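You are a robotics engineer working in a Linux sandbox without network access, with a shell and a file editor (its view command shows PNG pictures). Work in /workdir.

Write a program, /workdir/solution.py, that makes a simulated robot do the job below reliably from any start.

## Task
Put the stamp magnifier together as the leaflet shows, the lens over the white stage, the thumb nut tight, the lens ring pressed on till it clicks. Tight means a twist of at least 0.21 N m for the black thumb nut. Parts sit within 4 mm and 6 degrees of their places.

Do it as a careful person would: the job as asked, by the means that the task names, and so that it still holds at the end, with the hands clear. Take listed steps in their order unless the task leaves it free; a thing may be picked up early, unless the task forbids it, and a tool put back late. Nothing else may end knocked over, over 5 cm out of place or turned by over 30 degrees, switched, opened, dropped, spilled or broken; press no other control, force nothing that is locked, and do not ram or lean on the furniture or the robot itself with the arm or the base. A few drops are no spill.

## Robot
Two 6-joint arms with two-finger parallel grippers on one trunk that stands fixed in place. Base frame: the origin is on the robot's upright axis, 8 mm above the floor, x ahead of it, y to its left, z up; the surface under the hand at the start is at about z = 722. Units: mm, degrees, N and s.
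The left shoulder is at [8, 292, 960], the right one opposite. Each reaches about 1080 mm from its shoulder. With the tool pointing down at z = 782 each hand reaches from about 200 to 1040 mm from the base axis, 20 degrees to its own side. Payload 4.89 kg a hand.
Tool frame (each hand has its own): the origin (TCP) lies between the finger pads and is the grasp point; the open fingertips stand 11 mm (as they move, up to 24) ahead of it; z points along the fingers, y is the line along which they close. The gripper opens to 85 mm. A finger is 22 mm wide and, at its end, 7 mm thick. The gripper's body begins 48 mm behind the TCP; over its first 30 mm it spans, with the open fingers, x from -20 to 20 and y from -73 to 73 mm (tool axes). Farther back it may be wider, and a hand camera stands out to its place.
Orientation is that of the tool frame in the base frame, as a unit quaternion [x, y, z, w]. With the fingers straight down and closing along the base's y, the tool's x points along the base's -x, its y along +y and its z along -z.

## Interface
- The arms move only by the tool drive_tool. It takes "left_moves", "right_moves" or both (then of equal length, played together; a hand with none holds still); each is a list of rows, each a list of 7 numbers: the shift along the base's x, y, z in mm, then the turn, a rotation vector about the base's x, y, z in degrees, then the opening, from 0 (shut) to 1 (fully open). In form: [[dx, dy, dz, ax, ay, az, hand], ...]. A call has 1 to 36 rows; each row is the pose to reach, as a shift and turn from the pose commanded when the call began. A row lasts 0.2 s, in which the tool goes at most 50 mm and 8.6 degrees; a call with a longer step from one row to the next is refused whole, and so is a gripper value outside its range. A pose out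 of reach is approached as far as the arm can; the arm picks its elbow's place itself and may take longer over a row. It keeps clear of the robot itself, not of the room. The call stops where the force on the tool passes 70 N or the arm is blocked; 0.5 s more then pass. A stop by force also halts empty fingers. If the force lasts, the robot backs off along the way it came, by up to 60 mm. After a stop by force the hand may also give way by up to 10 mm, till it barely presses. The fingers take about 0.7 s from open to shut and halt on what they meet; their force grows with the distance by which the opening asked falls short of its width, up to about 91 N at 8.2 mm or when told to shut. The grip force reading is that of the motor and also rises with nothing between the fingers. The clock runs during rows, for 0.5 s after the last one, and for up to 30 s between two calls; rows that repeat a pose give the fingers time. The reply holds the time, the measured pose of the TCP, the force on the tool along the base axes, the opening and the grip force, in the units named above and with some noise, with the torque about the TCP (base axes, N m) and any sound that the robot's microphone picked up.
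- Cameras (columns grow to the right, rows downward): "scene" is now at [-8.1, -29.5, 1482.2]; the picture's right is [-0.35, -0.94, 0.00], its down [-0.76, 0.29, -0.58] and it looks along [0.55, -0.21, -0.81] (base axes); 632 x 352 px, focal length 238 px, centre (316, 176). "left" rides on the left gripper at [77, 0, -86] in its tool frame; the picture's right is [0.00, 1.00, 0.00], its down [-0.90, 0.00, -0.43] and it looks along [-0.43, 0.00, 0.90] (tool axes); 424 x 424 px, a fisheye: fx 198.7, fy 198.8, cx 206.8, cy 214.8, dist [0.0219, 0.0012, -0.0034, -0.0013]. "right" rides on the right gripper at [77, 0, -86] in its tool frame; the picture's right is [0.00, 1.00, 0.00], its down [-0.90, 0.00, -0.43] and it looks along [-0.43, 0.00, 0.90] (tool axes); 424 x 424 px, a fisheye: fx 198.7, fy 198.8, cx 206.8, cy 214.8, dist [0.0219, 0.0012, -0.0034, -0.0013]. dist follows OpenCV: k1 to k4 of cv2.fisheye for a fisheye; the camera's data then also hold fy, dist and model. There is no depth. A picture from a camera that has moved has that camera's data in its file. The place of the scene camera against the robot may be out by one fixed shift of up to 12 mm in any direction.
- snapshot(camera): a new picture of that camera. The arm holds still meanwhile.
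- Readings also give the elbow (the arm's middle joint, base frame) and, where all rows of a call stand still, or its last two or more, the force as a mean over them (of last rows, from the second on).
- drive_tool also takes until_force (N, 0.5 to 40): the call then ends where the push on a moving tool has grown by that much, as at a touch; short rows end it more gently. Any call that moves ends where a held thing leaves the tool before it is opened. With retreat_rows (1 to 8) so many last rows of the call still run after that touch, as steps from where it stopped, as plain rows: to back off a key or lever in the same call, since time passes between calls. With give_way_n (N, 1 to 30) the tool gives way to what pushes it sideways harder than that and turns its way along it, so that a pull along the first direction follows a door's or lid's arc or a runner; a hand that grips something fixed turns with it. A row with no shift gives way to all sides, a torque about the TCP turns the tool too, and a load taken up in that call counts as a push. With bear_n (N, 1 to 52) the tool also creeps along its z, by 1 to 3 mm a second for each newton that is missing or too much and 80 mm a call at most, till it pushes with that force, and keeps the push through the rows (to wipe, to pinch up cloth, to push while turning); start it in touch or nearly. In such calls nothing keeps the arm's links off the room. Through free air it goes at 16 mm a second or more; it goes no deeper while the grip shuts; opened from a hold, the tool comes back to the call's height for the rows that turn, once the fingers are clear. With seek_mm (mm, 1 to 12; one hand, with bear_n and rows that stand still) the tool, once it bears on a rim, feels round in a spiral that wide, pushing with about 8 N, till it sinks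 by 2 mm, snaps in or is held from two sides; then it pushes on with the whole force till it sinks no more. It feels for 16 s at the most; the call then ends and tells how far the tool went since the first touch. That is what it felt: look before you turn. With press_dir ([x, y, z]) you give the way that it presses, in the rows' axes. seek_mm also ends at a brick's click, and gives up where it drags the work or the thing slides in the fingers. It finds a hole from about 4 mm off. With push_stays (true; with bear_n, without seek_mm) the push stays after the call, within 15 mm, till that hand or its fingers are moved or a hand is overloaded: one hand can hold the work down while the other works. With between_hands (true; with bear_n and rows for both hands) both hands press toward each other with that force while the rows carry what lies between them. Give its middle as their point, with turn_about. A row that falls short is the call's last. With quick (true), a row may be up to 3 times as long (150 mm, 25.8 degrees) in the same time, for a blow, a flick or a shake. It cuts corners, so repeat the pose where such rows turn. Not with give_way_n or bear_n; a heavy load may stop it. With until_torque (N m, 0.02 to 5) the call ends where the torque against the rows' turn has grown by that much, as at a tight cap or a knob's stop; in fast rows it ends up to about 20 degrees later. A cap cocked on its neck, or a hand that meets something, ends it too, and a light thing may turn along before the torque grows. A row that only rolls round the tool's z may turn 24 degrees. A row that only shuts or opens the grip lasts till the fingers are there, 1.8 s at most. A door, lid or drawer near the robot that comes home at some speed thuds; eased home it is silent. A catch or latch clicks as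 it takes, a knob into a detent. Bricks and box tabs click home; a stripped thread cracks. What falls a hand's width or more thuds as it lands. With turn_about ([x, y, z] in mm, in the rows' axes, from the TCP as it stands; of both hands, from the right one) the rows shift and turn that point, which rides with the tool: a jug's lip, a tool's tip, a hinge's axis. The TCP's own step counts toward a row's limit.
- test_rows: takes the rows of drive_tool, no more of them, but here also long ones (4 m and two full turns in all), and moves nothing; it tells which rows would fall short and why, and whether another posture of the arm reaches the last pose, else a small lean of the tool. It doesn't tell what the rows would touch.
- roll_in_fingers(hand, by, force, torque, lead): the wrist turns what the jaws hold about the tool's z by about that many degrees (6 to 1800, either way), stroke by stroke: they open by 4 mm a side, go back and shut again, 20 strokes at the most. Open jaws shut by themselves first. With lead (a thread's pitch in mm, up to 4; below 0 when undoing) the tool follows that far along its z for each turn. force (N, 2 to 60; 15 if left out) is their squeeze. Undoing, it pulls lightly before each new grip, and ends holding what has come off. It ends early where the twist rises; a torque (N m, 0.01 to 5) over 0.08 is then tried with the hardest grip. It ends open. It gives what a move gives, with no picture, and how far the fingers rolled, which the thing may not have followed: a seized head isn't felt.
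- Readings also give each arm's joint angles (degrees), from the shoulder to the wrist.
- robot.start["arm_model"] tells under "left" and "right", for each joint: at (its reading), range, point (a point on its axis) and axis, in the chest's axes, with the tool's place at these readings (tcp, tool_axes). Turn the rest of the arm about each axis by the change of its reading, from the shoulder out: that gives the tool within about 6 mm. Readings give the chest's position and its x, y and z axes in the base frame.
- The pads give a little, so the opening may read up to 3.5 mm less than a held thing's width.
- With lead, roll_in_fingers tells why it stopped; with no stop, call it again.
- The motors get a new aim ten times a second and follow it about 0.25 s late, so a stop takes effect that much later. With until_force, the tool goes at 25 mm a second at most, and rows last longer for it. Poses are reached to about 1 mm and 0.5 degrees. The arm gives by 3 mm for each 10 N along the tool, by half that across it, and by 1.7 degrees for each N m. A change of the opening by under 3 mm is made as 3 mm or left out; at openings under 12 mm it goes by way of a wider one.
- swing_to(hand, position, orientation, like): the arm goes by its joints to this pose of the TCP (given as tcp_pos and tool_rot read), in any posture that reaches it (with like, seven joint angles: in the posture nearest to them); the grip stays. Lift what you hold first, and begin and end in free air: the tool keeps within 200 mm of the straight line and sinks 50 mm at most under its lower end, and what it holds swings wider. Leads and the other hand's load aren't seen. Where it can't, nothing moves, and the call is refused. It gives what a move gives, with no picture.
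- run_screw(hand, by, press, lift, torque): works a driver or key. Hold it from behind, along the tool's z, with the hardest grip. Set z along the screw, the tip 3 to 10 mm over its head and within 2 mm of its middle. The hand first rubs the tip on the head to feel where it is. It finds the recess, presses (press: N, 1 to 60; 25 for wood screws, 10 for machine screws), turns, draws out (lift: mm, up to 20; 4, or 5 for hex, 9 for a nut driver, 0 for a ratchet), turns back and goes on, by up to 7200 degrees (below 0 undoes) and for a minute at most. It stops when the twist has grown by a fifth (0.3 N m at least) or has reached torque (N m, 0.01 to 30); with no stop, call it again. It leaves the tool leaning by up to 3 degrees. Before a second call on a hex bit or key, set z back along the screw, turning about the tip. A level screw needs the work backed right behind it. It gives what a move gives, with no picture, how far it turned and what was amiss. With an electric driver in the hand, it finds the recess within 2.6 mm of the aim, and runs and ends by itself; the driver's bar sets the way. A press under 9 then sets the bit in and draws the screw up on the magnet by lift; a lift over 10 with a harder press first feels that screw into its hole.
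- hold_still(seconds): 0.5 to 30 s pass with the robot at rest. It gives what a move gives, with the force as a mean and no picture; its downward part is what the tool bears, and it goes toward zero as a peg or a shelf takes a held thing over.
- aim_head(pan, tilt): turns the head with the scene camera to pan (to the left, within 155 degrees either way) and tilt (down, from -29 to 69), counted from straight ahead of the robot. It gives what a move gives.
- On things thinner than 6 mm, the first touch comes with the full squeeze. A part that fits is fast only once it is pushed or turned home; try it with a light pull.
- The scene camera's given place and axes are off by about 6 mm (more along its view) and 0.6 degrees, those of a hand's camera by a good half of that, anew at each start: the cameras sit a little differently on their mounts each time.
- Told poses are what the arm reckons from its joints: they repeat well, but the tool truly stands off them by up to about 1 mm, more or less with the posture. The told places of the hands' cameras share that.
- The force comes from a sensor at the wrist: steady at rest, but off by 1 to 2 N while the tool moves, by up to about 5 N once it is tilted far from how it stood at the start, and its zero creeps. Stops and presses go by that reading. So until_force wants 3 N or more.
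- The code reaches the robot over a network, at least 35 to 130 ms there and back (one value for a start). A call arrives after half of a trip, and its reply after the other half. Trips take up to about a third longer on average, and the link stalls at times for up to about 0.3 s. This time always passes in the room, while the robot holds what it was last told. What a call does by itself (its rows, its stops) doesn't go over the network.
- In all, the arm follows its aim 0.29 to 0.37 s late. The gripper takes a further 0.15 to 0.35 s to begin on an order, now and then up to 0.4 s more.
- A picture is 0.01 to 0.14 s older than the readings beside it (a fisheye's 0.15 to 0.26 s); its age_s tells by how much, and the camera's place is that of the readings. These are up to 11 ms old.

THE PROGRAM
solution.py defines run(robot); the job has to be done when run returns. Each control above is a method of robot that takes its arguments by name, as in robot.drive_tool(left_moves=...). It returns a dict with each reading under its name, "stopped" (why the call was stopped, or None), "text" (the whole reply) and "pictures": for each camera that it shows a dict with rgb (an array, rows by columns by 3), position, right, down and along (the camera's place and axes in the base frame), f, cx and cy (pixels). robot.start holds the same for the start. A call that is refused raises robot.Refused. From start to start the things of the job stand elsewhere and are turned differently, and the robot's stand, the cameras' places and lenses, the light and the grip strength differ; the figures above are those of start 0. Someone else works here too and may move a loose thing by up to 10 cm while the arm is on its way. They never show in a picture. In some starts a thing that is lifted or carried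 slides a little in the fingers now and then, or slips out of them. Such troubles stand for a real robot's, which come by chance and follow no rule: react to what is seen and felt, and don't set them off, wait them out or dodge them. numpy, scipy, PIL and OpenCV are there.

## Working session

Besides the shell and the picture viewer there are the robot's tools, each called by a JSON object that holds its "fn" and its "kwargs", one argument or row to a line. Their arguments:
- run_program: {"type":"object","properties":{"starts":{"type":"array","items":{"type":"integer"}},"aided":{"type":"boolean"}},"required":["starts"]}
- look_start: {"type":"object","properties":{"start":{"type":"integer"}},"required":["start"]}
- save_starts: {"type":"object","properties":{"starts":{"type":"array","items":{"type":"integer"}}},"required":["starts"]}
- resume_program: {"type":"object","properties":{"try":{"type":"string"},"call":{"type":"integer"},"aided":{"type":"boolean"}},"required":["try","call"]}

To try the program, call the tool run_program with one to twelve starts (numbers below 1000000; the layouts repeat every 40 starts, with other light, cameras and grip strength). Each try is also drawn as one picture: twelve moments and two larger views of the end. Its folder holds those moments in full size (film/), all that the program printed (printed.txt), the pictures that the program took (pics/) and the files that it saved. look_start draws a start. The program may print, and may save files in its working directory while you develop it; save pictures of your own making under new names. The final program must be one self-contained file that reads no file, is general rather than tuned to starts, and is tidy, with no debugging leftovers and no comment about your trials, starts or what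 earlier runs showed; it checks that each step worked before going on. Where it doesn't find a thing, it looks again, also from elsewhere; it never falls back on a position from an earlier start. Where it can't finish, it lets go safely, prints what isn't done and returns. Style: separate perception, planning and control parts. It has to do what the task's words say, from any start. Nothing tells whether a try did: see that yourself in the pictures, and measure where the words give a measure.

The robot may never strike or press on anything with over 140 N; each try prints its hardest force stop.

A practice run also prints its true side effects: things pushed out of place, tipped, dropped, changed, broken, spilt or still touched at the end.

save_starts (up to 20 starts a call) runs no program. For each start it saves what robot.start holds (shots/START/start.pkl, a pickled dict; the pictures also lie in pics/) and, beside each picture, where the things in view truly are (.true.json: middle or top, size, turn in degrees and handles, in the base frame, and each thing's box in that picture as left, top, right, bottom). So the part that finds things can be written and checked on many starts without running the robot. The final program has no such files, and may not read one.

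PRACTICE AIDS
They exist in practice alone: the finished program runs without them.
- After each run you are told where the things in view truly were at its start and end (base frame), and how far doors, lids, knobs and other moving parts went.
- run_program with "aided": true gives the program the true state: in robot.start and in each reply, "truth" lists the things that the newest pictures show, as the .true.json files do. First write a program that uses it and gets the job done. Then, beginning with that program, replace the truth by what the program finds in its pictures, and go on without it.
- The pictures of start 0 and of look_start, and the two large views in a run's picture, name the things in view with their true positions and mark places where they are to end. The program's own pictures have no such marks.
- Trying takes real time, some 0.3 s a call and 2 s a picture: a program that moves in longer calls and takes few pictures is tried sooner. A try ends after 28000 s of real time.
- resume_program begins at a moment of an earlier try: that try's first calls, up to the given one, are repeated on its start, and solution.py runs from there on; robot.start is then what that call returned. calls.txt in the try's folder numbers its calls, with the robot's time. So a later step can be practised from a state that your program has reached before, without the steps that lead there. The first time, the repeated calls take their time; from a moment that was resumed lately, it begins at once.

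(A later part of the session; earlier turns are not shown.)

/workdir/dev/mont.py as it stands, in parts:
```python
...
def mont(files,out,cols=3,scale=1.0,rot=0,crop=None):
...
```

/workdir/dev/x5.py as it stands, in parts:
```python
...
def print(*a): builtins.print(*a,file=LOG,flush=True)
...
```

```bash
cd /workdir && ls -la . dev src runs && cat dev/xlib.py dev/x5.py
```

```text
.:
total 92
drwxr-xr-x  8 agent agent  4096 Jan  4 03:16 .
drwxr-xr-x 22 root  root   4096 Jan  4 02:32 ..
-rw-r--r--  1 agent agent 40203 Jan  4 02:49 all.txt
drwxr-xr-x  2 agent agent  4096 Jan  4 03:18 dev
drwxr-xr-x  2 agent agent  4096 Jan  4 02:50 pics
drwxr-xr-x 15 agent agent  4096 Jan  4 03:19 runs
drwxr-xr-x 42 agent agent  4096 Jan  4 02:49 shots
-rw-r--r--  1 agent agent  5456 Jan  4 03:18 solution.py
drwxr-xr-x  2 agent agent  4096 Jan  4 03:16 src
drwxr-xr-x  3 agent agent  4096 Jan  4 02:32 start0
-rw-r--r--  1 agent agent   723 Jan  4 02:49 t.py
-rw-r--r--  1 agent agent  1009 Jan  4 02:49 t2.py

dev:
total 64
drwxr-xr-x 2 agent agent 4096 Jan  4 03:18 .
drwxr-xr-x 8 agent agent 4096 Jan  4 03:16 ..
-rw-r--r-- 1 agent agent 1114 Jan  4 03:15 crops.py
-rw-r--r-- 1 agent agent  586 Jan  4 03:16 g1.py
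-rw-r--r-- 1 agent agent 3520 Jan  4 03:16 g2.pkl
-rw-r--r-- 1 agent agent 2910 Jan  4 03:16 g2.py
-rw-r--r-- 1 agent agent 4018 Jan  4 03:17 g3.py
-rw-r--r-- 1 agent agent 6048 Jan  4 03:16 geo.py
-rw-r--r-- 1 agent agent  635 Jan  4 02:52 mont.py
-rw-r--r-- 1 agent agent 1316 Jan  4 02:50 x1.py
-rw-r--r-- 1 agent agent  786 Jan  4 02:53 x2.py
-rw-r--r-- 1 agent agent 1783 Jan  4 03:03 x3.py
-rw-r--r-- 1 agent agent 2106 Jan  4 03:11 x4.py
-rw-r--r-- 1 agent agent 3155 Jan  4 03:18 x5.py
-rw-r--r-- 1 agent agent 2301 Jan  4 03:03 xlib.py

runs:
total 60
drwxr-xr-x 15 agent agent 4096 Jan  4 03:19 .
drwxr-xr-x  8 agent agent 4096 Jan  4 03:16 ..
drwxr-xr-x  3 agent agent 4096 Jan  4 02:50 003_start4
drwxr-xr-x  4 agent agent 4096 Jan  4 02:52 004_start0
drwxr-xr-x  4 agent agent 4096 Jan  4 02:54 005_start0
drwxr-xr-x  4 agent agent 4096 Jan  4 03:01 006_start0
drwxr-xr-x  4 agent agent 4096 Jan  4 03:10 007_start0
drwxr-xr-x  4 agent agent 4096 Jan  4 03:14 008_start15
drwxr-xr-x  4 agent agent 4096 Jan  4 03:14 008_start25
drwxr-xr-x  4 agent agent 4096 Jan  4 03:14 008_start34
drwxr-xr-x  4 agent agent 4096 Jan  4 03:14 008_start39
drwxr-xr-x  4 agent agent 4096 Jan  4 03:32 009_start2
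drwxr-xr-x  4 agent agent 4096 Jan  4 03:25 009_start26
drwxr-xr-x  4 agent agent 4096 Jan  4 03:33 009_start31
drwxr-xr-x  4 agent agent 4096 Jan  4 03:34 009_start32

src:
total 8
drwxr-xr-x 2 agent agent 4096 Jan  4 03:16 .
drwxr-xr-x 8 agent agent 4096 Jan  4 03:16 ..
import numpy as np, cv2, pickle, time
from scipy.spatial.transform import Rotation as Rot
DOWN = np.array([[-1.,0,0],[0,1,0],[0,0,-1]])
def Rz(d): return Rot.from_euler('z',d,degrees=True).as_matrix()
def Ry(d): return Rot.from_euler('y',d,degrees=True).as_matrix()
def Rx(d): return Rot.from_euler('x',d,degrees=True).as_matrix()
class Arm:
    def __init__(s, robot, side):
        s.r=robot; s.side=side; s.last=robot.start
        s.p=np.array(robot.start[side+'_tcp_pos'],float)
        s.R=Rot.from_quat(robot.start[side+'_tool_rot']).as_matrix()
        s.g=min(1,robot.start[side+'_opening']/85)
    def rd(s,k): return np.array(s.last[s.side+'_'+k],float)
    def meas(s): return s.rd('tcp_pos'), Rot.from_quat(s.rd('tool_rot')).as_matrix()
    def move(s,p=None,R=None,g=None,step=40,astep=8,hold=0,**kw):
        p=s.p if p is None else np.array(p,float); R=s.R if R is None else R; g=s.g if g is None else g
        while True:
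            d=p-s.p; rv=Rot.from_matrix(R@s.R.T).as_rotvec(degrees=True)
            n=int(max(1,np.ceil(np.linalg.norm(d)/step),np.ceil(np.linalg.norm(rv)/astep)))
            m=min(n,36-hold)
            rows=[[*(d*i/n),*(rv*i/n),g] for i in range(1,m+1)]
            rows+= [rows[-1]]*hold
            s.last=s.r.drive_tool(**{s.side+'_moves':[[float(v) for v in r] for r in rows]},**kw)
            s.g=g
            ex=extra(s.last)
            if ex: print('   >>',s.side,ex)
            if s.last['stopped'] or 'bear_n' in kw or 'commanded pose' in s.last['text']:
                s.p,s.R=s.meas(); return s.last
            s.p=s.p+d*m/n; s.R=Rot.from_rotvec(rv*m/n,degrees=True).as_matrix()@s.R
            if np.linalg.norm(s.rd('tcp_pos')-s.p)>25:
                print(s.last['text']); raise RuntimeError('short')
            if m==n: return s.last
    def snap(s,name=None):
        r=s.r.snapshot(camera=s.side); s.last=r
        return r['pictures'][s.side]
def things(r): return {t['name']:t for t in r['truth']} if isinstance(r['truth'],list) else {t['name']:t for t in r['truth']['things']}

def extra(r):
    return [l for l in r['text'].split('\n') if not l.startswith(('time','left_','right_','chest','head pan','left joints','right joints','hardest','stops so','truth','pictures'))]
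def tip(w): return 11+np.sqrt(57.15**2-(w/2-5)**2)-43.1
import builtins
LOG=open('log.txt','w')
def print(*a): builtins.print(*a,file=LOG,flush=True)
np.set_printoptions(precision=2,suppress=True)
def run(robot):
    T=things(robot.start)
    L=Arm(robot,'left'); R=Arm(robot,'right')
    z0=T['lens arm']['foot_top_z'][0]; b=T['magnifier base']; s=T['magnifier board']['size'][0]/620
    off={646:0,565:0,576:1.2,561:2.5}.get(int(b['centre'][0]),0)
    yaw=b['yaw']+90; c=np.array([*b['centre'][:2],z0]); Z=Rz(yaw)
    for a,sg in ((L,1),(R,-1)): a.move([a.p[0]-40,a.p[1],z0+190],DOWN); a.move(c+Z@[0,sg*330,190])
    def st(a,tag,ref): print(tag,a.rd('tcp_pos')-ref,'F',a.rd('force'),'T',a.rd('wrist_torque'),a.rd('opening'),a.rd('grip_force'),a.last['time'])
    prev=None
    for n,w,lift,u,zf,zin,yw in (('stage disc',48,7,32,13,19,-90),('height sleeve',21.4,40,-40,13,111,0),('lens arm',21.5,1,-13,73,111,-90),('steel collar',22,1.2,-40,87,111,0),('black thumb nut',28,4,-40,96,111,0),('magnifier lens',44,7.5,32,87,93,0),('lens ring',59,4,32,87,101,0)):
        w*=s; t=T[n]; p=np.array(t['centre']); a=L if (Z.T@(p-c))[1]>0 else R
        if prev is not None and prev is not a: prev.move(c+Z@[0,(1 if prev is L else -1)*330,190])
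        prev=a
        a.move([p[0],p[1],z0+170],DOWN,(w+14)/85); a.move([p[0],p[1],z0+110]); a.snap(); t=things(a.last).get(n,t); p=np.array(t['centre']); G=DOWN; print('=====',t)
        if n=='lens arm': G=Rz(t['yaw'])@DOWN; p=p+Rz(t['yaw'])@[(45-29.5)*s,0,0]
        g=np.array([p[0],p[1],t['foot_top_z'][0]+tip(w)+lift])
        a.move(g+[0,0,40],G); a.move(g,step=15); a.move(g=(w-(9 if n in('lens arm','lens ring') else 6))/85,hold=1); st(a,'grip',g)
        a.move(g+[0,0,15],step=8,hold=2); st(a,'lift',g)
        tgt=c+Z@[off,u*s,zf*s+tip(w)+lift]; hi=tgt[2]+(111-zf)*s+25
        a.move([g[0],g[1],hi]); a.move([tgt[0],tgt[1],hi],Z@DOWN); a.move(R=Z@Rz(yw)@DOWN,astep=20)
        a.move(tgt+[0,0,(zin-zf)*s+6],step=25,hold=2); st(a,'above',tgt); a.snap()
        r=a.move(tgt+[0,0,-3],step=2.5 if n!='height sleeve' else 4,until_force=5); st(a,'down',tgt)
        for k in range(2):
            if a.rd('tcp_pos')[2]-tgt[2]>2 and (n!='black thumb nut' or (off>1 and k==0)) and (n!='lens ring' or a.rd('tcp_pos')[2]-tgt[2]>5):
                r=a.move(hold=2,bear_n=8,seek_mm=4); st(a,'seek',tgt)
                if a.rd('tcp_pos')[2]-tgt[2]>2 and n!='black thumb nut': r=a.move(tgt*[0,0,1]+a.p*[1,1,0]+[0,0,-3],step=3,until_force=5); st(a,'down',tgt)
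        a.snap()
        if n=='black thumb nut':
            for k in range(5):
                r=a.last=robot.roll_in_fingers(hand=a.side,by=720 if k==0 else 1800,force=20,torque=0.32,lead=1.25); print(r['stopped'],extra(r)); st(a,'roll',tgt); print(a.rd('joint angles'))
                a.p,a.R=a.meas(); a.g=a.rd('opening')/85; a.snap(); print(things(a.last).get(n))
                if a.p[2]-tgt[2]<1: break
        if n=='lens ring':
            r=a.move(hold=8,bear_n=45); st(a,'press',tgt)
        a.move(g=(w+12)/85,hold=1); st(a,'open',tgt); a.move(a.p+[0,0,45],step=15,hold=1); a.snap(); t=things(a.last).get(n); print(t, t and Z.T@(np.array(t['centre'])-c)/s)
        a.move([a.p[0],a.p[1],z0+190])
```

```bash
cd /workdir && cat dev/geo.py dev/g2.py dev/g3.py dev/mont.py t2.py
```

```text
"""dev: free-geometry edge fitting, to measure the parts"""
import sys,glob,json,numpy as np,cv2
sys.path.insert(0,'/workdir')
from PIL import Image
from scipy.spatial.transform import Rotation as Rot
from t2 import truth
def rv(v): return Rot.from_rotvec(v,degrees=True).as_matrix()
def Rz(d): return rv([0,0,d])
def loadpic(f):
    c=json.load(open(f[:-3]+'json')); c['rgb']=np.array(Image.open(f).convert('RGB')); c['file']=f; return c
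class View:
    def __init__(s,c):
        s.c=c; s.p0=np.array(c['position']); s.R0=Rot.from_matrix(np.array([c['right'],c['down'],c['along']]).T).as_matrix()
        I=c['rgb'].astype(np.float32)
        O=I@np.array([[.3,.55,.15],[1,-1,0],[.35,.35,-.7]],np.float32).T
        O[...,0]=cv2.GaussianBlur(O[...,0],(0,0),0.5); O[...,1:]=cv2.GaussianBlur(O[...,1:],(0,0),0.9)
        n=cv2.GaussianBlur(O[...,0],(0,0),6)[...,None]+25
        s.gx=cv2.Sobel(O,-1,1,0)/8/n; s.gy=cv2.Sobel(O,-1,0,1)/8/n
        s.side='left' if 'left' in c['file'] else 'right'
        s.noise=np.median(np.sqrt((s.gx**2+s.gy**2).sum(-1))[60:240,80:340])
    def pose(s,m): return s.R0@rv(m[3:]), s.p0+s.R0@m[:3]
    def project(s,P,m):
        R,p=s.pose(m); q=(P-p)@R; c=s.c
        r=np.hypot(q[...,0],q[...,1])+1e-9; th=np.arctan2(r,q[...,2]); k=c['dist']; t2=th*th
        t=th*(1+t2*(k[0]+t2*(k[1]+t2*(k[2]+t2*k[3]))))/r
        return np.stack([c['cx']+c['f']*t*q[...,0],c['cy']+c['fy']*t*q[...,1]],-1)-HALF
    def match(s,px,n,reach):
        t=np.arange(-reach-.5,reach+.51,.25)
        q=(px[:,None]+t[:,None]*n[:,None]).astype(np.float32)
        gx=cv2.remap(s.gx,q,None,cv2.INTER_CUBIC); gy=cv2.remap(s.gy,q,None,cv2.INTER_CUBIC)
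        e=((gx*n[:,0,None,None]+gy*n[:,1,None,None])**2).sum(-1); tot=(gx**2+gy**2).sum(-1)
        e=cv2.GaussianBlur(e,(5,1),1.2); tot=cv2.GaussianBlur(tot,(5,1),1.2)
        pk=np.zeros_like(e,bool); pk[:,1:-1]=(e[:,1:-1]>e[:,:-2])&(e[:,1:-1]>=e[:,2:])
        good=np.clip((e-3*(tot-e))/(tot+(2.5*s.noise)**2),0,1)*pk
        i=np.argmax(good*e**.25*np.exp(-t**2/reach**2),1); k=np.arange(len(i)); w=good[k,i]; i=np.clip(i,1,len(t)-2)
        a,b,c=e[k,i-1],e[k,i],e[k,i+1]
        return t[i]+.25*np.clip(.5*(a-c)/(a-2*b+c-1e-12),-1,1),w
HALF=0.0
def circle(r,z,cx=0,cy=0,n=48):
    a=np.arange(n)*2*np.pi/n
    return np.c_[cx+r*np.cos(a),cy+r*np.sin(a),np.full(n,z),-np.sin(a),np.cos(a),0*a]
def seg(a,b,n):
    a=np.array(a,float);b=np.array(b,float); t=(np.arange(n)+1)/(n+1)
    return np.c_[a+t[:,None]*(b-a),np.tile((b-a)/np.linalg.norm(b-a),(n,1))]
def rect(x0,x1,y0,y1,z,nx,ny):
    return np.vstack([seg((x0,y,z),(x1,y,z),nx) for y in (y0,y1)]+[seg((x,y0,z),(x,y1,z),ny) for x in (x0,x1)])
def limbs(eye,r,z0,z1,cx=0,cy=0,n=6):
    d=eye[:2]-[cx,cy]; a=np.arctan2(d[1],d[0]); b=np.arccos(min(1,r/np.linalg.norm(d)))
    return np.vstack([seg((cx+r*np.cos(t),cy+r*np.sin(t),z0),(cx+r*np.cos(t),cy+r*np.sin(t),z1),n) for t in (a-b,a+b)])
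def tube(ri,ro,z0,z1,cx=0,cy=0):
    def f(P):
        r=np.hypot(P[...,0]-cx,P[...,1]-cy); return np.maximum(np.maximum(ri-r if ri else -99,r-ro),np.maximum(z0-P[...,2],P[...,2]-z1))
    return f
def box(x0,x1,y0,y1,z0,z1):
    lo=np.array([x0,y0,z0]);hi=np.array([x1,y1,z1])
    return lambda P: np.maximum(lo-P,P-hi).max(-1)
def visible(E,solids,eye):
    d=eye-E[:,:3]; d/=np.linalg.norm(d,axis=1)[:,None]
    Q=E[:,None,:3]+d[:,None]*np.r_[np.arange(.5,8,.5),np.arange(8,110,2.)][:,None]
    return np.min([f(Q).min(1) for f in solids],0)>-0.45
def free_px(px,v):
    x=px[:,0]-v.c['cx']; y=px[:,1]-v.c['cy']
    return (np.hypot(x,y)<205)&(px.min(1)>4)&(px.max(1)<419)&((y<20)|((abs(x)<55)&(y<105)))
def solve(P,sig,obs,reaches=(5,3,2,1.5,1.5,1.2),verbose=False):
    """P dict of values, sig dict of free names; obs: list of (view, fn(P)->(R,p,scale,mount), model(P,eye)->(edges,solids))"""
    names=list(sig); x0=np.array([P[n] for n in names],float); S=np.array([sig[n] for n in names])
    class Track(dict):
        def __getitem__(s,k): s.used.add(k); return dict.__getitem__(s,k)
    def pix(P,o,full=False):
        v,fn,model=o; R,p,sc,m=fn(P); eye=R.T@(v.pose(m)[1]-p)/sc; E,sol=model(P,eye)
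        W=E[:,:3]*sc@R.T+p; px=v.project(W,m)
        if not full: return px
        t=v.project(W+0.1*E[:,3:]@R.T,m)-px; t/=np.linalg.norm(t,axis=1)[:,None]+1e-12
        return px,np.c_[-t[:,1],t[:,0]],visible(E,sol,eye)&free_px(px,v)
    for reach in reaches:
        Js=[];ds=[];ws=[];out=[]
        for o in obs:
            T=Track(P); T.used=set()
            px,n,ok=pix(T,o,True)
            if ok.sum()==0: out.append((px[ok],n[ok],np.zeros(0),np.zeros(0),ok)); continue
            d,w=o[0].match(px[ok],n[ok],reach); J=np.zeros((ok.sum(),len(names)))
            for j,nm in enumerate(names):
                if nm in T.used:
                    Q=dict(P); Q[nm]+=1e-4; J[:,j]=((pix(Q,o)-px)[ok]*n[ok]).sum(1)/1e-4
            Js.append(J);ds.append(d);ws.append(w); out.append((px[ok],n[ok],d,w,ok))
        J=np.vstack(Js);d=np.concatenate(ds);w=np.concatenate(ws); x=np.array([P[n] for n in names]); dx=np.zeros(len(x))
        for it in range(6):
            r=d-J@dx; W=w/(1+(r/(reach*.3))**2)/0.7**2
            H=J.T@(J*W[:,None])+np.diag(1/S**2); dx=np.linalg.solve(H,J.T@(W*d)-(x-x0)/S**2)
        for n,v in zip(names,x+dx): P[n]=v
    sd=dict(zip(names,np.sqrt(np.diag(np.linalg.inv(H)))))
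    return out,sd
def draw(v,o,size=400,pad=8,box=None):
    px,n,d,w,ok=o
    if box is None:
        lo=px.min(0)-pad; h=(px.max(0)+pad-lo).max()
    else: lo=np.array(box[:2],float); h=box[2]
    k=size/h; M=np.array([[k,0,-lo[0]*k],[0,k,-lo[1]*k]])
    im=cv2.warpAffine(((v.c['rgb']/255.)**.7*255).astype(np.uint8),M,(size,size),flags=cv2.INTER_CUBIC)
    for p,dd,ww in zip(px,d,w):
        q=(p-lo)*k; cv2.circle(im,(int(round(q[0])),int(round(q[1]))),1,(0,255,0) if ww>.3 and abs(dd)<.6 else (255,0,0),-1)
    return im
def sheet(ims,cols,out='pics/a.png'):
    while len(ims)%cols: ims.append(ims[0]*0)
    Image.fromarray(np.vstack([np.hstack(ims[i:i+cols]) for i in range(0,len(ims),cols)])).save(out)
from geo import *
import geo,pickle
geo.HALF=float(sys.argv[1]) if len(sys.argv)>1 else 0
def scale_of(s):
    T=truth(s)
    return T['magnifier board']['size'][0]/600 if 'magnifier board' in T else T['lens arm']['size'][0]/107.4
G=dict(hx=52.3,hy=79.4,tx=51.8,ty=79,zb=2.,zt=12.,sy=30.,sx=0.,ri=23.8,ro=28.,zs=16.,py=-40.,px=0.,ph=5.,zp=80.,rs=4.,ztop=107.,bx=121.,by=300.)
def base(P,eye):
    E=[rect(-P['hx'],P['hx'],-P['hy'],P['hy'],P['zb'],20,30),rect(-P['tx'],P['tx'],-P['ty'],P['ty'],P['zt'],20,30),
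       circle(P['ri'],P['zs'],P['sx'],P['sy']),circle(P['ro'],P['zs'],P['sx'],P['sy'])]
    h=P['ph'];x=P['px'];y=P['py']
    for a in (-h,h):
        for b in (-h,h): E.append(seg((x+a,y+b,P['zt']),(x+a,y+b,P['zp']),16))
    E+= [rect(x-h,x+h,y-h,y+h,P['zp'],4,4),limbs(eye,P['rs'],P['zp'],P['ztop'],x,y,8),circle(P['rs']-.3,P['ztop'],x,y,16)]
    return np.vstack(E),[box(-P['tx'],P['tx'],-P['ty'],P['ty'],P['zb'],P['zt']),tube(P['ri'],P['ro'],5,P['zs'],P['sx'],P['sy']),box(x-h,x+h,y-h,y+h,5,P['zp']),tube(0,P['rs'],70,P['ztop'],x,y)]
def board(P,eye):
    return rect(-P['bx'],P['bx'],-P['by'],P['by'],0,30,75),[box(-1,1,-1,1,-5,-4)]
def mount(P,k): return np.array([P[f'{k}m{i}'] for i in range(6)])
if __name__=='__main__':
  P=dict(G); sig={}; obs=[]; SS=(34,25,39,15)
  for s in SS:
    f=sorted(glob.glob(f'runs/008_start{s}/pics/*.png'))[3:]; T=truth(s); b=T['magnifier base']; sc=scale_of(s); bd=T['magnifier board']
    for side in ('left','right'):
        k=f'{s}{side[0]}'
        for n,v,sg in (('x',b['centre'][0],2),('y',b['centre'][1],2),('z',b['foot_top_z'][0],.5),('a',b['yaw']+90,1),('X',bd['centre'][0],3),('Y',bd['centre'][1],3),('A',b['yaw']+90,1),('s',sc,.001)): P[k+n]=v; sig[k+n]=sg
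        for i in range(6): P[f'{k}m{i}']=0.; sig[f'{k}m{i}']=3 if i<3 else .4
        for x in [x for x in f if side in x][:5]:
            v=View(loadpic(x))
            obs.append((v,lambda P,k=k:(Rz(P[k+'a']),np.array([P[k+'x'],P[k+'y'],P[k+'z']]),P[k+'s'],mount(P,k)),base))
            obs.append((v,lambda P,k=k:(Rz(P[k+'A']),np.array([P[k+'X'],P[k+'Y'],P[k+'z']]),P[k+'s'],mount(P,k)),board))
  solve(P,sig,obs,(7,5,3))
  sig.update({n:3 for n in G}); sig['by']=.1
  out,sd=solve(P,sig,obs,(6,4,3,2,1.5,1.5,1.2))
  print({n:(round(float(P[n]),2),round(float(sd[n]),2)) for n in G})
  for s in SS:
    b=truth(s)['magnifier base']
    for k in (f'{s}l',f'{s}r'):
        print(k,np.round([P[k+'x']-b['centre'][0],P[k+'y']-b['centre'][1],P[k+'z']-b['foot_top_z'][0],P[k+'a']-b['yaw']-90,P[k+'A']-P[k+'a']],2),(Rz(-P[k+'a'])@[P[k+'X']-P[k+'x'],P[k+'Y']-P[k+'y'],0]/P[k+'s']).round(2),mount(P,k).round(2),round(P[k+'s']/scale_of(s),4))
  print(mount(sd,k).round(2),[round(sd[k+n],2) for n in 'xyza'])
  print('med',np.median(np.abs(np.concatenate([o[2][o[3]>.3] for o in out]))))
  pickle.dump(P,open('dev/g2.pkl','wb'))
  sheet([draw(obs[i][0],out[i],500) for i in (4,6,8,34,36,38)],3)
from geo import *
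from g2 import scale_of,mount
import pickle
for n in ('magnifier base','magnifier board','stage disc','height sleeve','lens arm','steel collar','black thumb nut','magnifier lens','lens ring'):
    lo=np.zeros(3);hi=np.ones(3)*1e3
    for s in range(40):
        T=truth(s)
        if 'magnifier board' in T and n in T:
            z=np.array(T[n]['size']); lo=np.maximum(lo,(z-.5)/scale_of(s)); hi=np.minimum(hi,(z+.5)/scale_of(s))
    print(n,lo.round(2),hi.round(2))
P0=pickle.load(open('dev/g2.pkl','rb'))
def simple(P,eye):
    return np.vstack([circle(P['rt'],P['zt']),circle(P['rb'],P['zb']),circle(P['ri'],P['zi']),limbs(eye,P['r'],P['zb'],P['zt'],n=10)]),[tube(P['ri'],P['r'],P['zb'],P['zt'])]
def nut(P,eye):
    return np.vstack([circle(P['rt'],P['zt']),circle(P['rb'],P['zb']),circle(P['ri'],P['zt'],n=20),circle(P['ri'],P['z0'],n=20),circle(P['r0'],P['z0']),limbs(eye,P['r'],P['zb'],P['zt'],n=10)]),[tube(P['ri'],P['r'],P['zb'],P['zt']),tube(P['ri'],P['r0'],P['z0'],8)]
def arm(P,eye):
    w=P['w'];e=P['e'];h=P['h'];d=P['d'];zh=P['zh']
    E=[circle(P['rt'],P['zt']),circle(P['rb'],.3),circle(P['ri'],P['zi']),circle(P['rl'],P['zl']),circle(P['rl'],.3),limbs(eye,P['rb'],0,P['zt'])]
    for z in (.3,zh): E+=[seg((-w,-25,z),(-w,-e,z),24),seg((w,-25,z),(w,-e,z),24),seg((-w,-e,z),(w,-e,z),10)]
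    E.append(rect(-h,h,-d-h,-d+h,zh,6,6))
    return np.vstack(E),[tube(P['rl'],P['rb'],0,P['zl']),tube(P['ri'],P['rt'],0,P['zt']),box(-w,w,-e,-22,0,zh)]
M={'stage disc':(simple,dict(r=23.2,rt=23,zt=14,rb=23,zb=.5,ri=20,zi=14.4),14.4),
'height sleeve':(simple,dict(r=10.6,rt=10.5,zt=57.5,rb=10.5,zb=.3,ri=7.5,zi=57.5),57.8),
'steel collar':(simple,dict(r=10.6,rt=10.4,zt=8.3,rb=10.5,zb=.3,ri=4.8,zi=8.3),8.6),
'magnifier lens':(simple,dict(r=21.2,rt=21,zt=13.2,rb=21,zb=.3,ri=18.5,zi=13.2),13.5),
'lens ring':(simple,dict(r=28.5,rt=28.2,zt=16,rb=28.3,zb=.3,ri=17.3,zi=16),16.4),
'black thumb nut':(nut,dict(r=13.5,rt=13.3,zt=14.2,rb=13.3,zb=5,ri=3.8,z0=.2,r0=7.7),14.5),
'lens arm':(arm,dict(rt=25,zt=19,rb=25,ri=22,zi=19,rl=17.5,zl=12,w=10.6,e=82.3,h=5.3,d=69.5,zh=11.5),19.3)}
ims=[];res={}
for name,(model,G,H) in M.items():
    P=dict(P0);P.update(G);sig={};obs=[];tr={}
    for s in (34,25,39,15):
        f=sorted(glob.glob(f'runs/008_start{s}/pics/*.png'))[3:]
        T=[eval(l[l.index('{'):]) for l in open(f'runs/008_start{s}/printed.txt') if l.startswith('PIC')]
        f=[x for x in f if 'left' in x][5:]+[x for x in f if 'right' in x][5:]
        fs=[(x,t) for x,t in zip(f,T) if t['name']==name]; t=fs[0][1]; k=f"{s}{'l' if 'left' in fs[0][0] else 'r'}"
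        q=f'p{s}'; off=np.array([0,-28.6 if name=='lens arm' else 0,H/2]); tr[q]=t
        best=None
        for dirn in (range(0,360,20) if 0<t['tilt']<180 else [0]):
            R0=Rz(dirn)@rv([t['tilt'],0,0])@Rz(t['yaw']+90)
            def fn(P,q=q,k=k,R0=R0,sc=scale_of(s),off=off):
                R=rv([P[q+'a'],P[q+'b'],P[q+'c']])@R0
                return R,np.array([P[q+'x'],P[q+'y'],P[q+'z']])-R@off*sc,sc,mount(P,k)
            Q=dict(P); Q.update(zip([q+n for n in 'xyzabc'],[*t['centre'],0.,0.,0.])); a=10 if 0<t['tilt']<180 else .01
            if t['tilt'] in(0,180): Q[q+'z']=P[k+'z']+(H/2-(13.5 if t['foot_top_z'][0]<P[k+'z']-5 else 0))*scale_of(s)
            sg=dict(zip([q+n for n in 'xyzabc'],[2,2,.2 if a<1 else 1,a,a,max(a,2 if name=='lens arm' else 0)]))
            o=[(View(loadpic(x)),fn,model) for x,_ in fs]
            out,_=solve(Q,sg,o,(3,2,1.5)); sc=np.mean(np.concatenate([z[3]*np.exp(-z[2]**2) for z in out]))
            if best is None or sc>best[0]: best=(sc,Q,o)
        P=best[1];obs+=best[2];sig.update(sg)
    sig.update({n:1.0 for n in G})
    out,sd=solve(P,sig,obs,(2.5,2,1.5,1.5,1.2))
    print(name,' '.join(f"{n}={P[n]:.2f}({sd[n]:.2f})" for n in G))
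    print('   ',[np.round([P[q+n]-c for n,c in zip('xyz',t['centre'])],1).tolist() for q,t in tr.items()])
    ims+=[draw(obs[i][0],out[i],220,5) for i in (0,3,4,7)]
sheet([ims[4*j+i] for i in range(4) for j in range(7)],7)
import sys,glob
from PIL import Image, ImageDraw
def mont(files,out,cols=3,scale=1.0,rot=0,crop=None):
    ims=[]
    for f in files:
        im=Image.open(f).convert('RGB')
        if crop: im=im.crop(crop)
        if rot: im=im.rotate(rot)
        im=im.resize((int(im.width*scale),int(im.height*scale)),Image.LANCZOS)
        ImageDraw.Draw(im).text((3,3),'/'.join(f.split('/')[-3:]),fill=(255,255,0)); ims.append(im)
    w=max(i.width for i in ims);h=max(i.height for i in ims)
    M=Image.new('RGB',(w*min(cols,len(ims)),h*((len(ims)+cols-1)//cols)))
    for k,i in enumerate(ims): M.paste(i,(k%cols*w,k//cols*h))
    M.save(out)
import json,pickle,glob,numpy as np
def truth(s):
    T={}
    for f in glob.glob(f'shots/{s}/pics/*.true.json'):
        for t in json.load(open(f))['things']: T[t['name']]=t
    return T
if __name__=='__main__':
  names=['magnifier base','stage disc','height sleeve','lens arm','steel collar','black thumb nut','magnifier lens','lens ring']
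  for s in range(40):
    T=truth(s)
    b=T.get('magnifier base'); bd=T.get('magnifier board'); lf=T.get('magnifier leaflet')
    z0=T['lens arm']['foot_top_z'][0]
    line=f"{s:2d} "
    for n in names:
        t=T.get(n)
        if t is None: line+=f"| {n[-4:]} none "; continue
        line+=f"|{n[-4:]} {t['centre'][0]:.0f},{t['centre'][1]:.0f}"
        dz=t['foot_top_z'][0]-z0
        if n=='magnifier base': line+=f" y{t['yaw']:.0f}"
        if abs(dz)>1: line+=f" dz{dz:.0f}"
        if t['tilt']: line+=f" T{t['tilt']}"
    if lf: line+=f"|leaf {lf['centre'][:2]} {lf['yaw']}"
    print(line)
  al=set()
  for s in range(40): al|=set(truth(s))
  print(al)
```

```bash
cd /workdir && cat dev/x4.py; cat start0/pics/000_left.json; ls shots/0 shots/0/pics
```

```text
def reach(side,p,R):
    sg=1 if side=='left' else -1
    W=p-242*R[:,2]; d=W[:2]-[60,sg*420]; L=np.linalg.norm(d)
    h=np.arctan2(d[1],d[0])+sg*np.arcsin(134/L); e=np.array([np.cos(h),np.sin(h),0]); n=np.array([-e[1],e[0],0])
    a=np.cross(R[:,2],n); a/=np.linalg.norm(a)
    return np.hypot(np.sqrt(L*L-134**2)-100*a@e,W[2]-100*a[2]-960),np.degrees(h),n
def go(a,p,yaw):
    p=np.array(p,float)
    for t in (0,5,10,15,20,25):
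        _,h,n=reach(a.side,p,DOWN)
        R=Rot.from_rotvec(-n*t,degrees=True).as_matrix()@Rz(yaw)@DOWN
        if reach(a.side,p,R)[0]<803: break
    roll=np.linalg.norm(p-a.p)<0.01 and t==0
    return a.move(p,R,step=48,astep=22 if roll else 8.4,hold=1)
def run(robot):
    T=things(robot.start)
    L=Arm(robot,'left'); R=Arm(robot,'right')
    z0=T['lens arm']['foot_top_z'][0]
    for a in (L,R): a.move([a.p[0]-40,a.p[1],z0+190],DOWN)
    if 'magnifier base' not in T:
        for a in (L,R): a.snap(); T.update(things(a.last))
    b=T['magnifier base']; yaw=b['yaw']+90; c=np.array([*b['centre'][:2],z0]); Z=Rz(yaw)
    post=c+Z@[0,-36,0]
    for a,o,sg in ((L,R,1),(R,L,-1)):
        go(a,c+Z@[70,sg*290,190],yaw); a.snap()
    for a,o,sg in ((L,R,1),(R,L,-1)):
        go(a,c+Z@[70,sg*150,190],yaw); a.snap()
        for y in (-sg*90,0,sg*90):
            go(a,c+Z@[0,0,140],yaw+y); a.snap()
        for n in ('stage disc','height sleeve','lens arm','steel collar','black thumb nut','magnifier lens','lens ring'):
            t=T[n]; p=np.array(t['centre'])
            if (Z.T@(p-c))[1]*sg<0: continue
            z=max(t['foot_top_z'][1]+35,z0+50)
            s=T['height sleeve']
            if np.linalg.norm(p[:2]-s['centre'][:2])<85: z=max(z,s['foot_top_z'][1]+25)
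            if np.linalg.norm(p[:2]-post[:2])<100: z=max(z,z0+85)
            y0=np.degrees(np.arctan2(-a.R[1,0],-a.R[0,0])); y0=45 if y0>0 else -45
            go(a,[p[0],p[1],z0+140],y0)
            for y in (y0,-y0):
                go(a,[p[0],p[1],z],y); a.snap(); print('PIC',n,things(a.last).get(n))
            go(a,[p[0],p[1],z0+140],-y0)
        if sg==1: go(a,c+Z@[0,sg*330,190],yaw)
{"position": [568.3, 34.4, 1094.4], "right": [0.0005, 1.0, -0.0011], "down": [0.9025, 0.0001, 0.4306], "along": [0.4306, -0.0011, -0.9025], "f": 198.7, "cx": 206.8, "cy": 214.8, "fy": 198.8, "dist": [0.0219, 0.0012, -0.0034, -0.0013], "model": "fisheye", "age_s": 0.189}shots/0:
pics
start.pkl

shots/0/pics:
000_left.json
000_left.png
000_left.true.json
000_right.json
000_right.png
000_right.true.json
000_scene.json
000_scene.png
000_scene.true.json
```

View /workdir/start0/pics/000_scene.png

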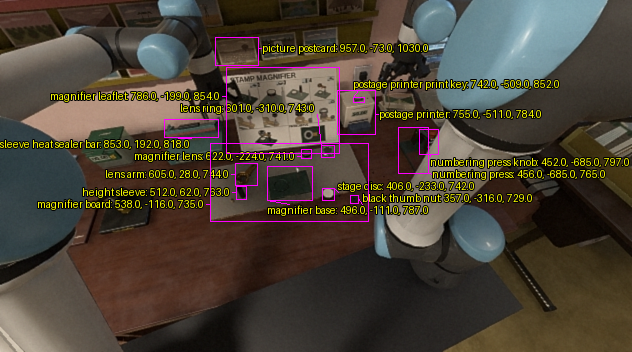

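```bash
cd /workdir && python -c "
import sys; sys.path.insert(0,'dev')
from mont import mont
import glob
fs=sorted(glob.glob('runs/008_start25/pics/*.png'))
print(len(fs))
mont(fs[3:15],'pics/a.png',4,0.9)
fs=[f'shots/{s}/pics/000_scene.png' for s in (1,3,5,7,11,13,17,21,28)]
mont(fs,'pics/b.png',3,0.9)
"; python t2.py | cut -c1-230
```

```text
27
 0 |base 496,-111 y-97|disc 406,-233|eeve 512,62| arm 605,28|llar 428,-292| nut 357,-316 dz-13|lens 622,-224|ring 601,-310|leaf [786.0, -199.0] -103.0
 1 |base 795,61 y-102|disc 779,192|eeve 820,352| arm 926,114|llar 776,-267 dz-13| nut 755,-138|lens 861,-201|ring 890,-17
 2 |base 646,-72 y-100|disc 821,137|eeve 620,199| arm 772,-1|llar 609,-226| nut 579,-327|lens 724,-292|ring 759,-161
 3 | base none |disc 617,209|eeve 600,277| arm 718,90|llar 519,-187 dz-13| nut 613,-277|lens 641,-130|ring 700,-225
 4 |base 718,-1 y-78|disc 634,141|eeve 601,313 dz-19 T90| arm 758,217|llar 733,-183| nut 752,-241|lens 859,24|ring 825,-207
 5 |base 738,-107 y-77|disc 612,165|eeve 727,166| arm 768,79|llar 672,37| nut 691,-325 dz-13|lens 867,-82|ring 869,-167
 6 |base 693,-78 y-105|disc 776,190|eeve 691,126| arm 847,84|llar 646,-180| nut 536,-256 dz-14|lens 758,-206|ring 813,-103
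 7 |base 673,33 y-99|disc 670,167|eeve 740,326 dz-13| arm 811,168|llar 761,-271| nut 618,-194|lens 776,65|ring 699,-187
 8 |base 733,0 y-103|disc 802,274|eeve 697,181 T1| arm 843,154|llar 618,-105 dz-15 T33| nut 639,-226|lens 831,-182|ring 768,-259
 9 |base 556,119 y-86|disc 628,410|eeve 524,410| arm 623,288|llar 630,-202 dz-14| nut 497,-103|lens 698,51|ring 681,-102
10 |base 746,-116 y-76|disc 715,184|eeve 686,51| arm 851,22|llar 683,-259 dz-13| nut 692,-349 dz-13|lens 871,-140|ring 900,-214
11 |base 829,28 y-101|disc 799,181|eeve 924,222| arm 930,45|llar 897,-273| nut 755,-203|lens 933,-185|ring 839,-187
12 |base 732,-81 y-101|disc 766,208|eeve 684,203 dz-14| arm 838,70|llar 701,-394 dz-14| nut 656,-323|lens 849,-213|ring 868,-79
13 |base 661,-84 y-98|disc 726,227 dz-17 T23|eeve 710,143| arm 806,-36|llar 622,40| nut 581,-371|lens 672,-216|ring 707,-337
14 |base 584,166 y-83|disc 575,445|eeve 409,502 dz-16 T90| arm 650,371|llar 737,-112| nut 551,-88|lens 714,77|ring 669,-36
15 |base 677,-14 y-102|disc 673,123|eeve 824,225| arm 806,1|llar 584,-151| nut 545,-321 dz-13 T180|lens 822,103|ring 682,-231
16 |base 661,-25 y-103|disc 763,243|eeve 654,195| arm 834,90|llar 652,148| nut 553,-298|lens 799,-55|ring 690,-261|leaf [954.0, -134.0] -105.0
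17 |base 637,10 y-93|disc 693,289|eeve 598,273| arm 737,161|llar 542,-69 dz-14| nut 559,-205|lens 759,-229|ring 745,-154
18 |base 564,17 y-89|disc 572,156|eeve 487,317 dz-13| arm 652,125|llar 492,137| nut 450,-274 dz-13 T180|lens 683,-80|ring 698,-189|leaf [849.0, 1.0] -89.0
19 |base 560,-104 y-91|disc 454,-257 dz-14|eeve 558,82| arm 670,86|llar 681,-398| nut 545,-415 dz-14|lens 685,-147|ring 668,-276|leaf [863.0, -150.0] -92.0
20 |base 617,0 y-87|disc 564,300|eeve 617,132| arm 724,205|llar 526,-168 dz-14| nut 510,-259 dz-14 T180|lens 661,-149|ring 737,34|leaf [935.0, -37.0] -89.0
21 |base 645,129 y-87|disc 619,261|eeve 599,433 dz-13| arm 752,312|llar 782,-125| nut 644,-174 dz-13|lens 762,191|ring 763,81
22 |base 646,6 y-96|disc 648,289|eeve 585,302 dz-13| arm 706,144|llar 568,-100| nut 514,-238 dz-17 T90|lens 741,21|ring 688,-207
23 |base 663,-24 y-84|disc 580,275 dz-16 T21|eeve 731,211| arm 772,54|llar 576,-56 dz-13| nut 571,-272 dz-13|lens 736,154|ring 763,-254
24 |base 709,0 y-81|disc 803,233|eeve 665,262| arm 795,153|llar 817,-273| nut 661,-290 dz-19 T35|lens 885,-208|ring 849,-38
25 |base 577,-60 y-90|disc 484,216 dz-17 T23|eeve 578,233| arm 648,117|llar 592,-252| nut 487,-271 dz-16 T90|lens 722,-276|ring 713,-95
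26 |base 565,84 y-88|disc 608,370|eeve 560,255| arm 677,241|llar 534,-85| nut 513,-144|lens 681,-12|ring 687,-154
27 |base 581,-4 y-87|disc 555,138|eeve 613,270| arm 681,174|llar 497,-151 dz-13| nut 575,-307 dz-13|lens 725,-87|ring 615,-137|leaf [878.0, -11.0] -91.0
28 | base none |disc 632,254|eeve 531,121| arm 704,141|llar 699,-311| nut 593,-285|lens 739,-182|ring 752,-264
29 |base 571,160 y-86|disc 632,424|eeve 567,496 dz-16 T90| arm 643,339|llar 530,-6| nut 537,-133|lens 692,133|ring 692,44|leaf [881.0, 128.0] -89.0
30 |base 571,30 y-91|disc 477,294 dz-15 T19|eeve 589,295| arm 622,187|llar 500,-78| nut 551,-262|lens 676,12|ring 608,-153|leaf [863.0, 28.0] -93.0
31 |base 576,191 y-77|disc 630,457|eeve 473,298| arm 658,301|llar 682,-85| nut 556,-32|lens 721,64|ring 745,-26
32 |base 561,-36 y-88|disc 491,196|eeve 570,243| arm 659,152|llar 509,-203| nut 513,-287|lens 663,-89|ring 644,-260|leaf [863.0, -52.0] -90.0
33 |base 616,281 y-76|disc 519,413|eeve 632,572| arm 668,484|llar 662,139| nut 608,57|lens 737,193|ring 712,51
34 |base 590,174 y-85|disc 500,457|eeve 758,418 dz-16 T90| arm 619,363|llar 687,-122 dz-14| nut 615,-133 dz-17 T90|lens 705,135|ring 695,242|leaf [886.0, 141.0] -82.0
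35 |base 568,-27 y-87|disc 674,238|eeve 512,305 dz-16 T90| arm 681,120|llar 577,89| nut 469,-285 dz-13|lens 720,-263|ring 619,-182|leaf [870.0, -74.0] -90.0
36 | base none |disc 529,106|eeve 516,274| arm 676,168|llar 469,-148 dz-13| nut 447,-240 dz-13|lens 605,-245|ring 704,-56
37 |base 608,-153 y-101|disc 604,99|eeve 801,62| arm 708,0|llar 558,-314| nut 486,-346 dz-20 T55|lens 729,-143|ring 713,-227|leaf [884.0, -259.0] -101.0
38 |base 704,-43 y-78|disc 791,222|eeve 593,185| arm 737,139|llar 615,102| nut 632,-277 dz-13|lens 860,-191|ring 852,-86
39 |base 686,-39 y-79|disc 660,261|eeve 596,172| arm 725,149|llar 714,-210| nut 638,-251 dz-22 T67|lens 776,-269|ring 858,-240|leaf [995.0, -11.0] -76.0
{'postage printer print key', 'picture postcard', 'library seal press lever', 'sleeve heat sealer bar', 'steel collar', 'postage printer', 'sleeve heat sealer', 'lens ring', 'hole punch lever', 'numbering press knob', 'library sea
```

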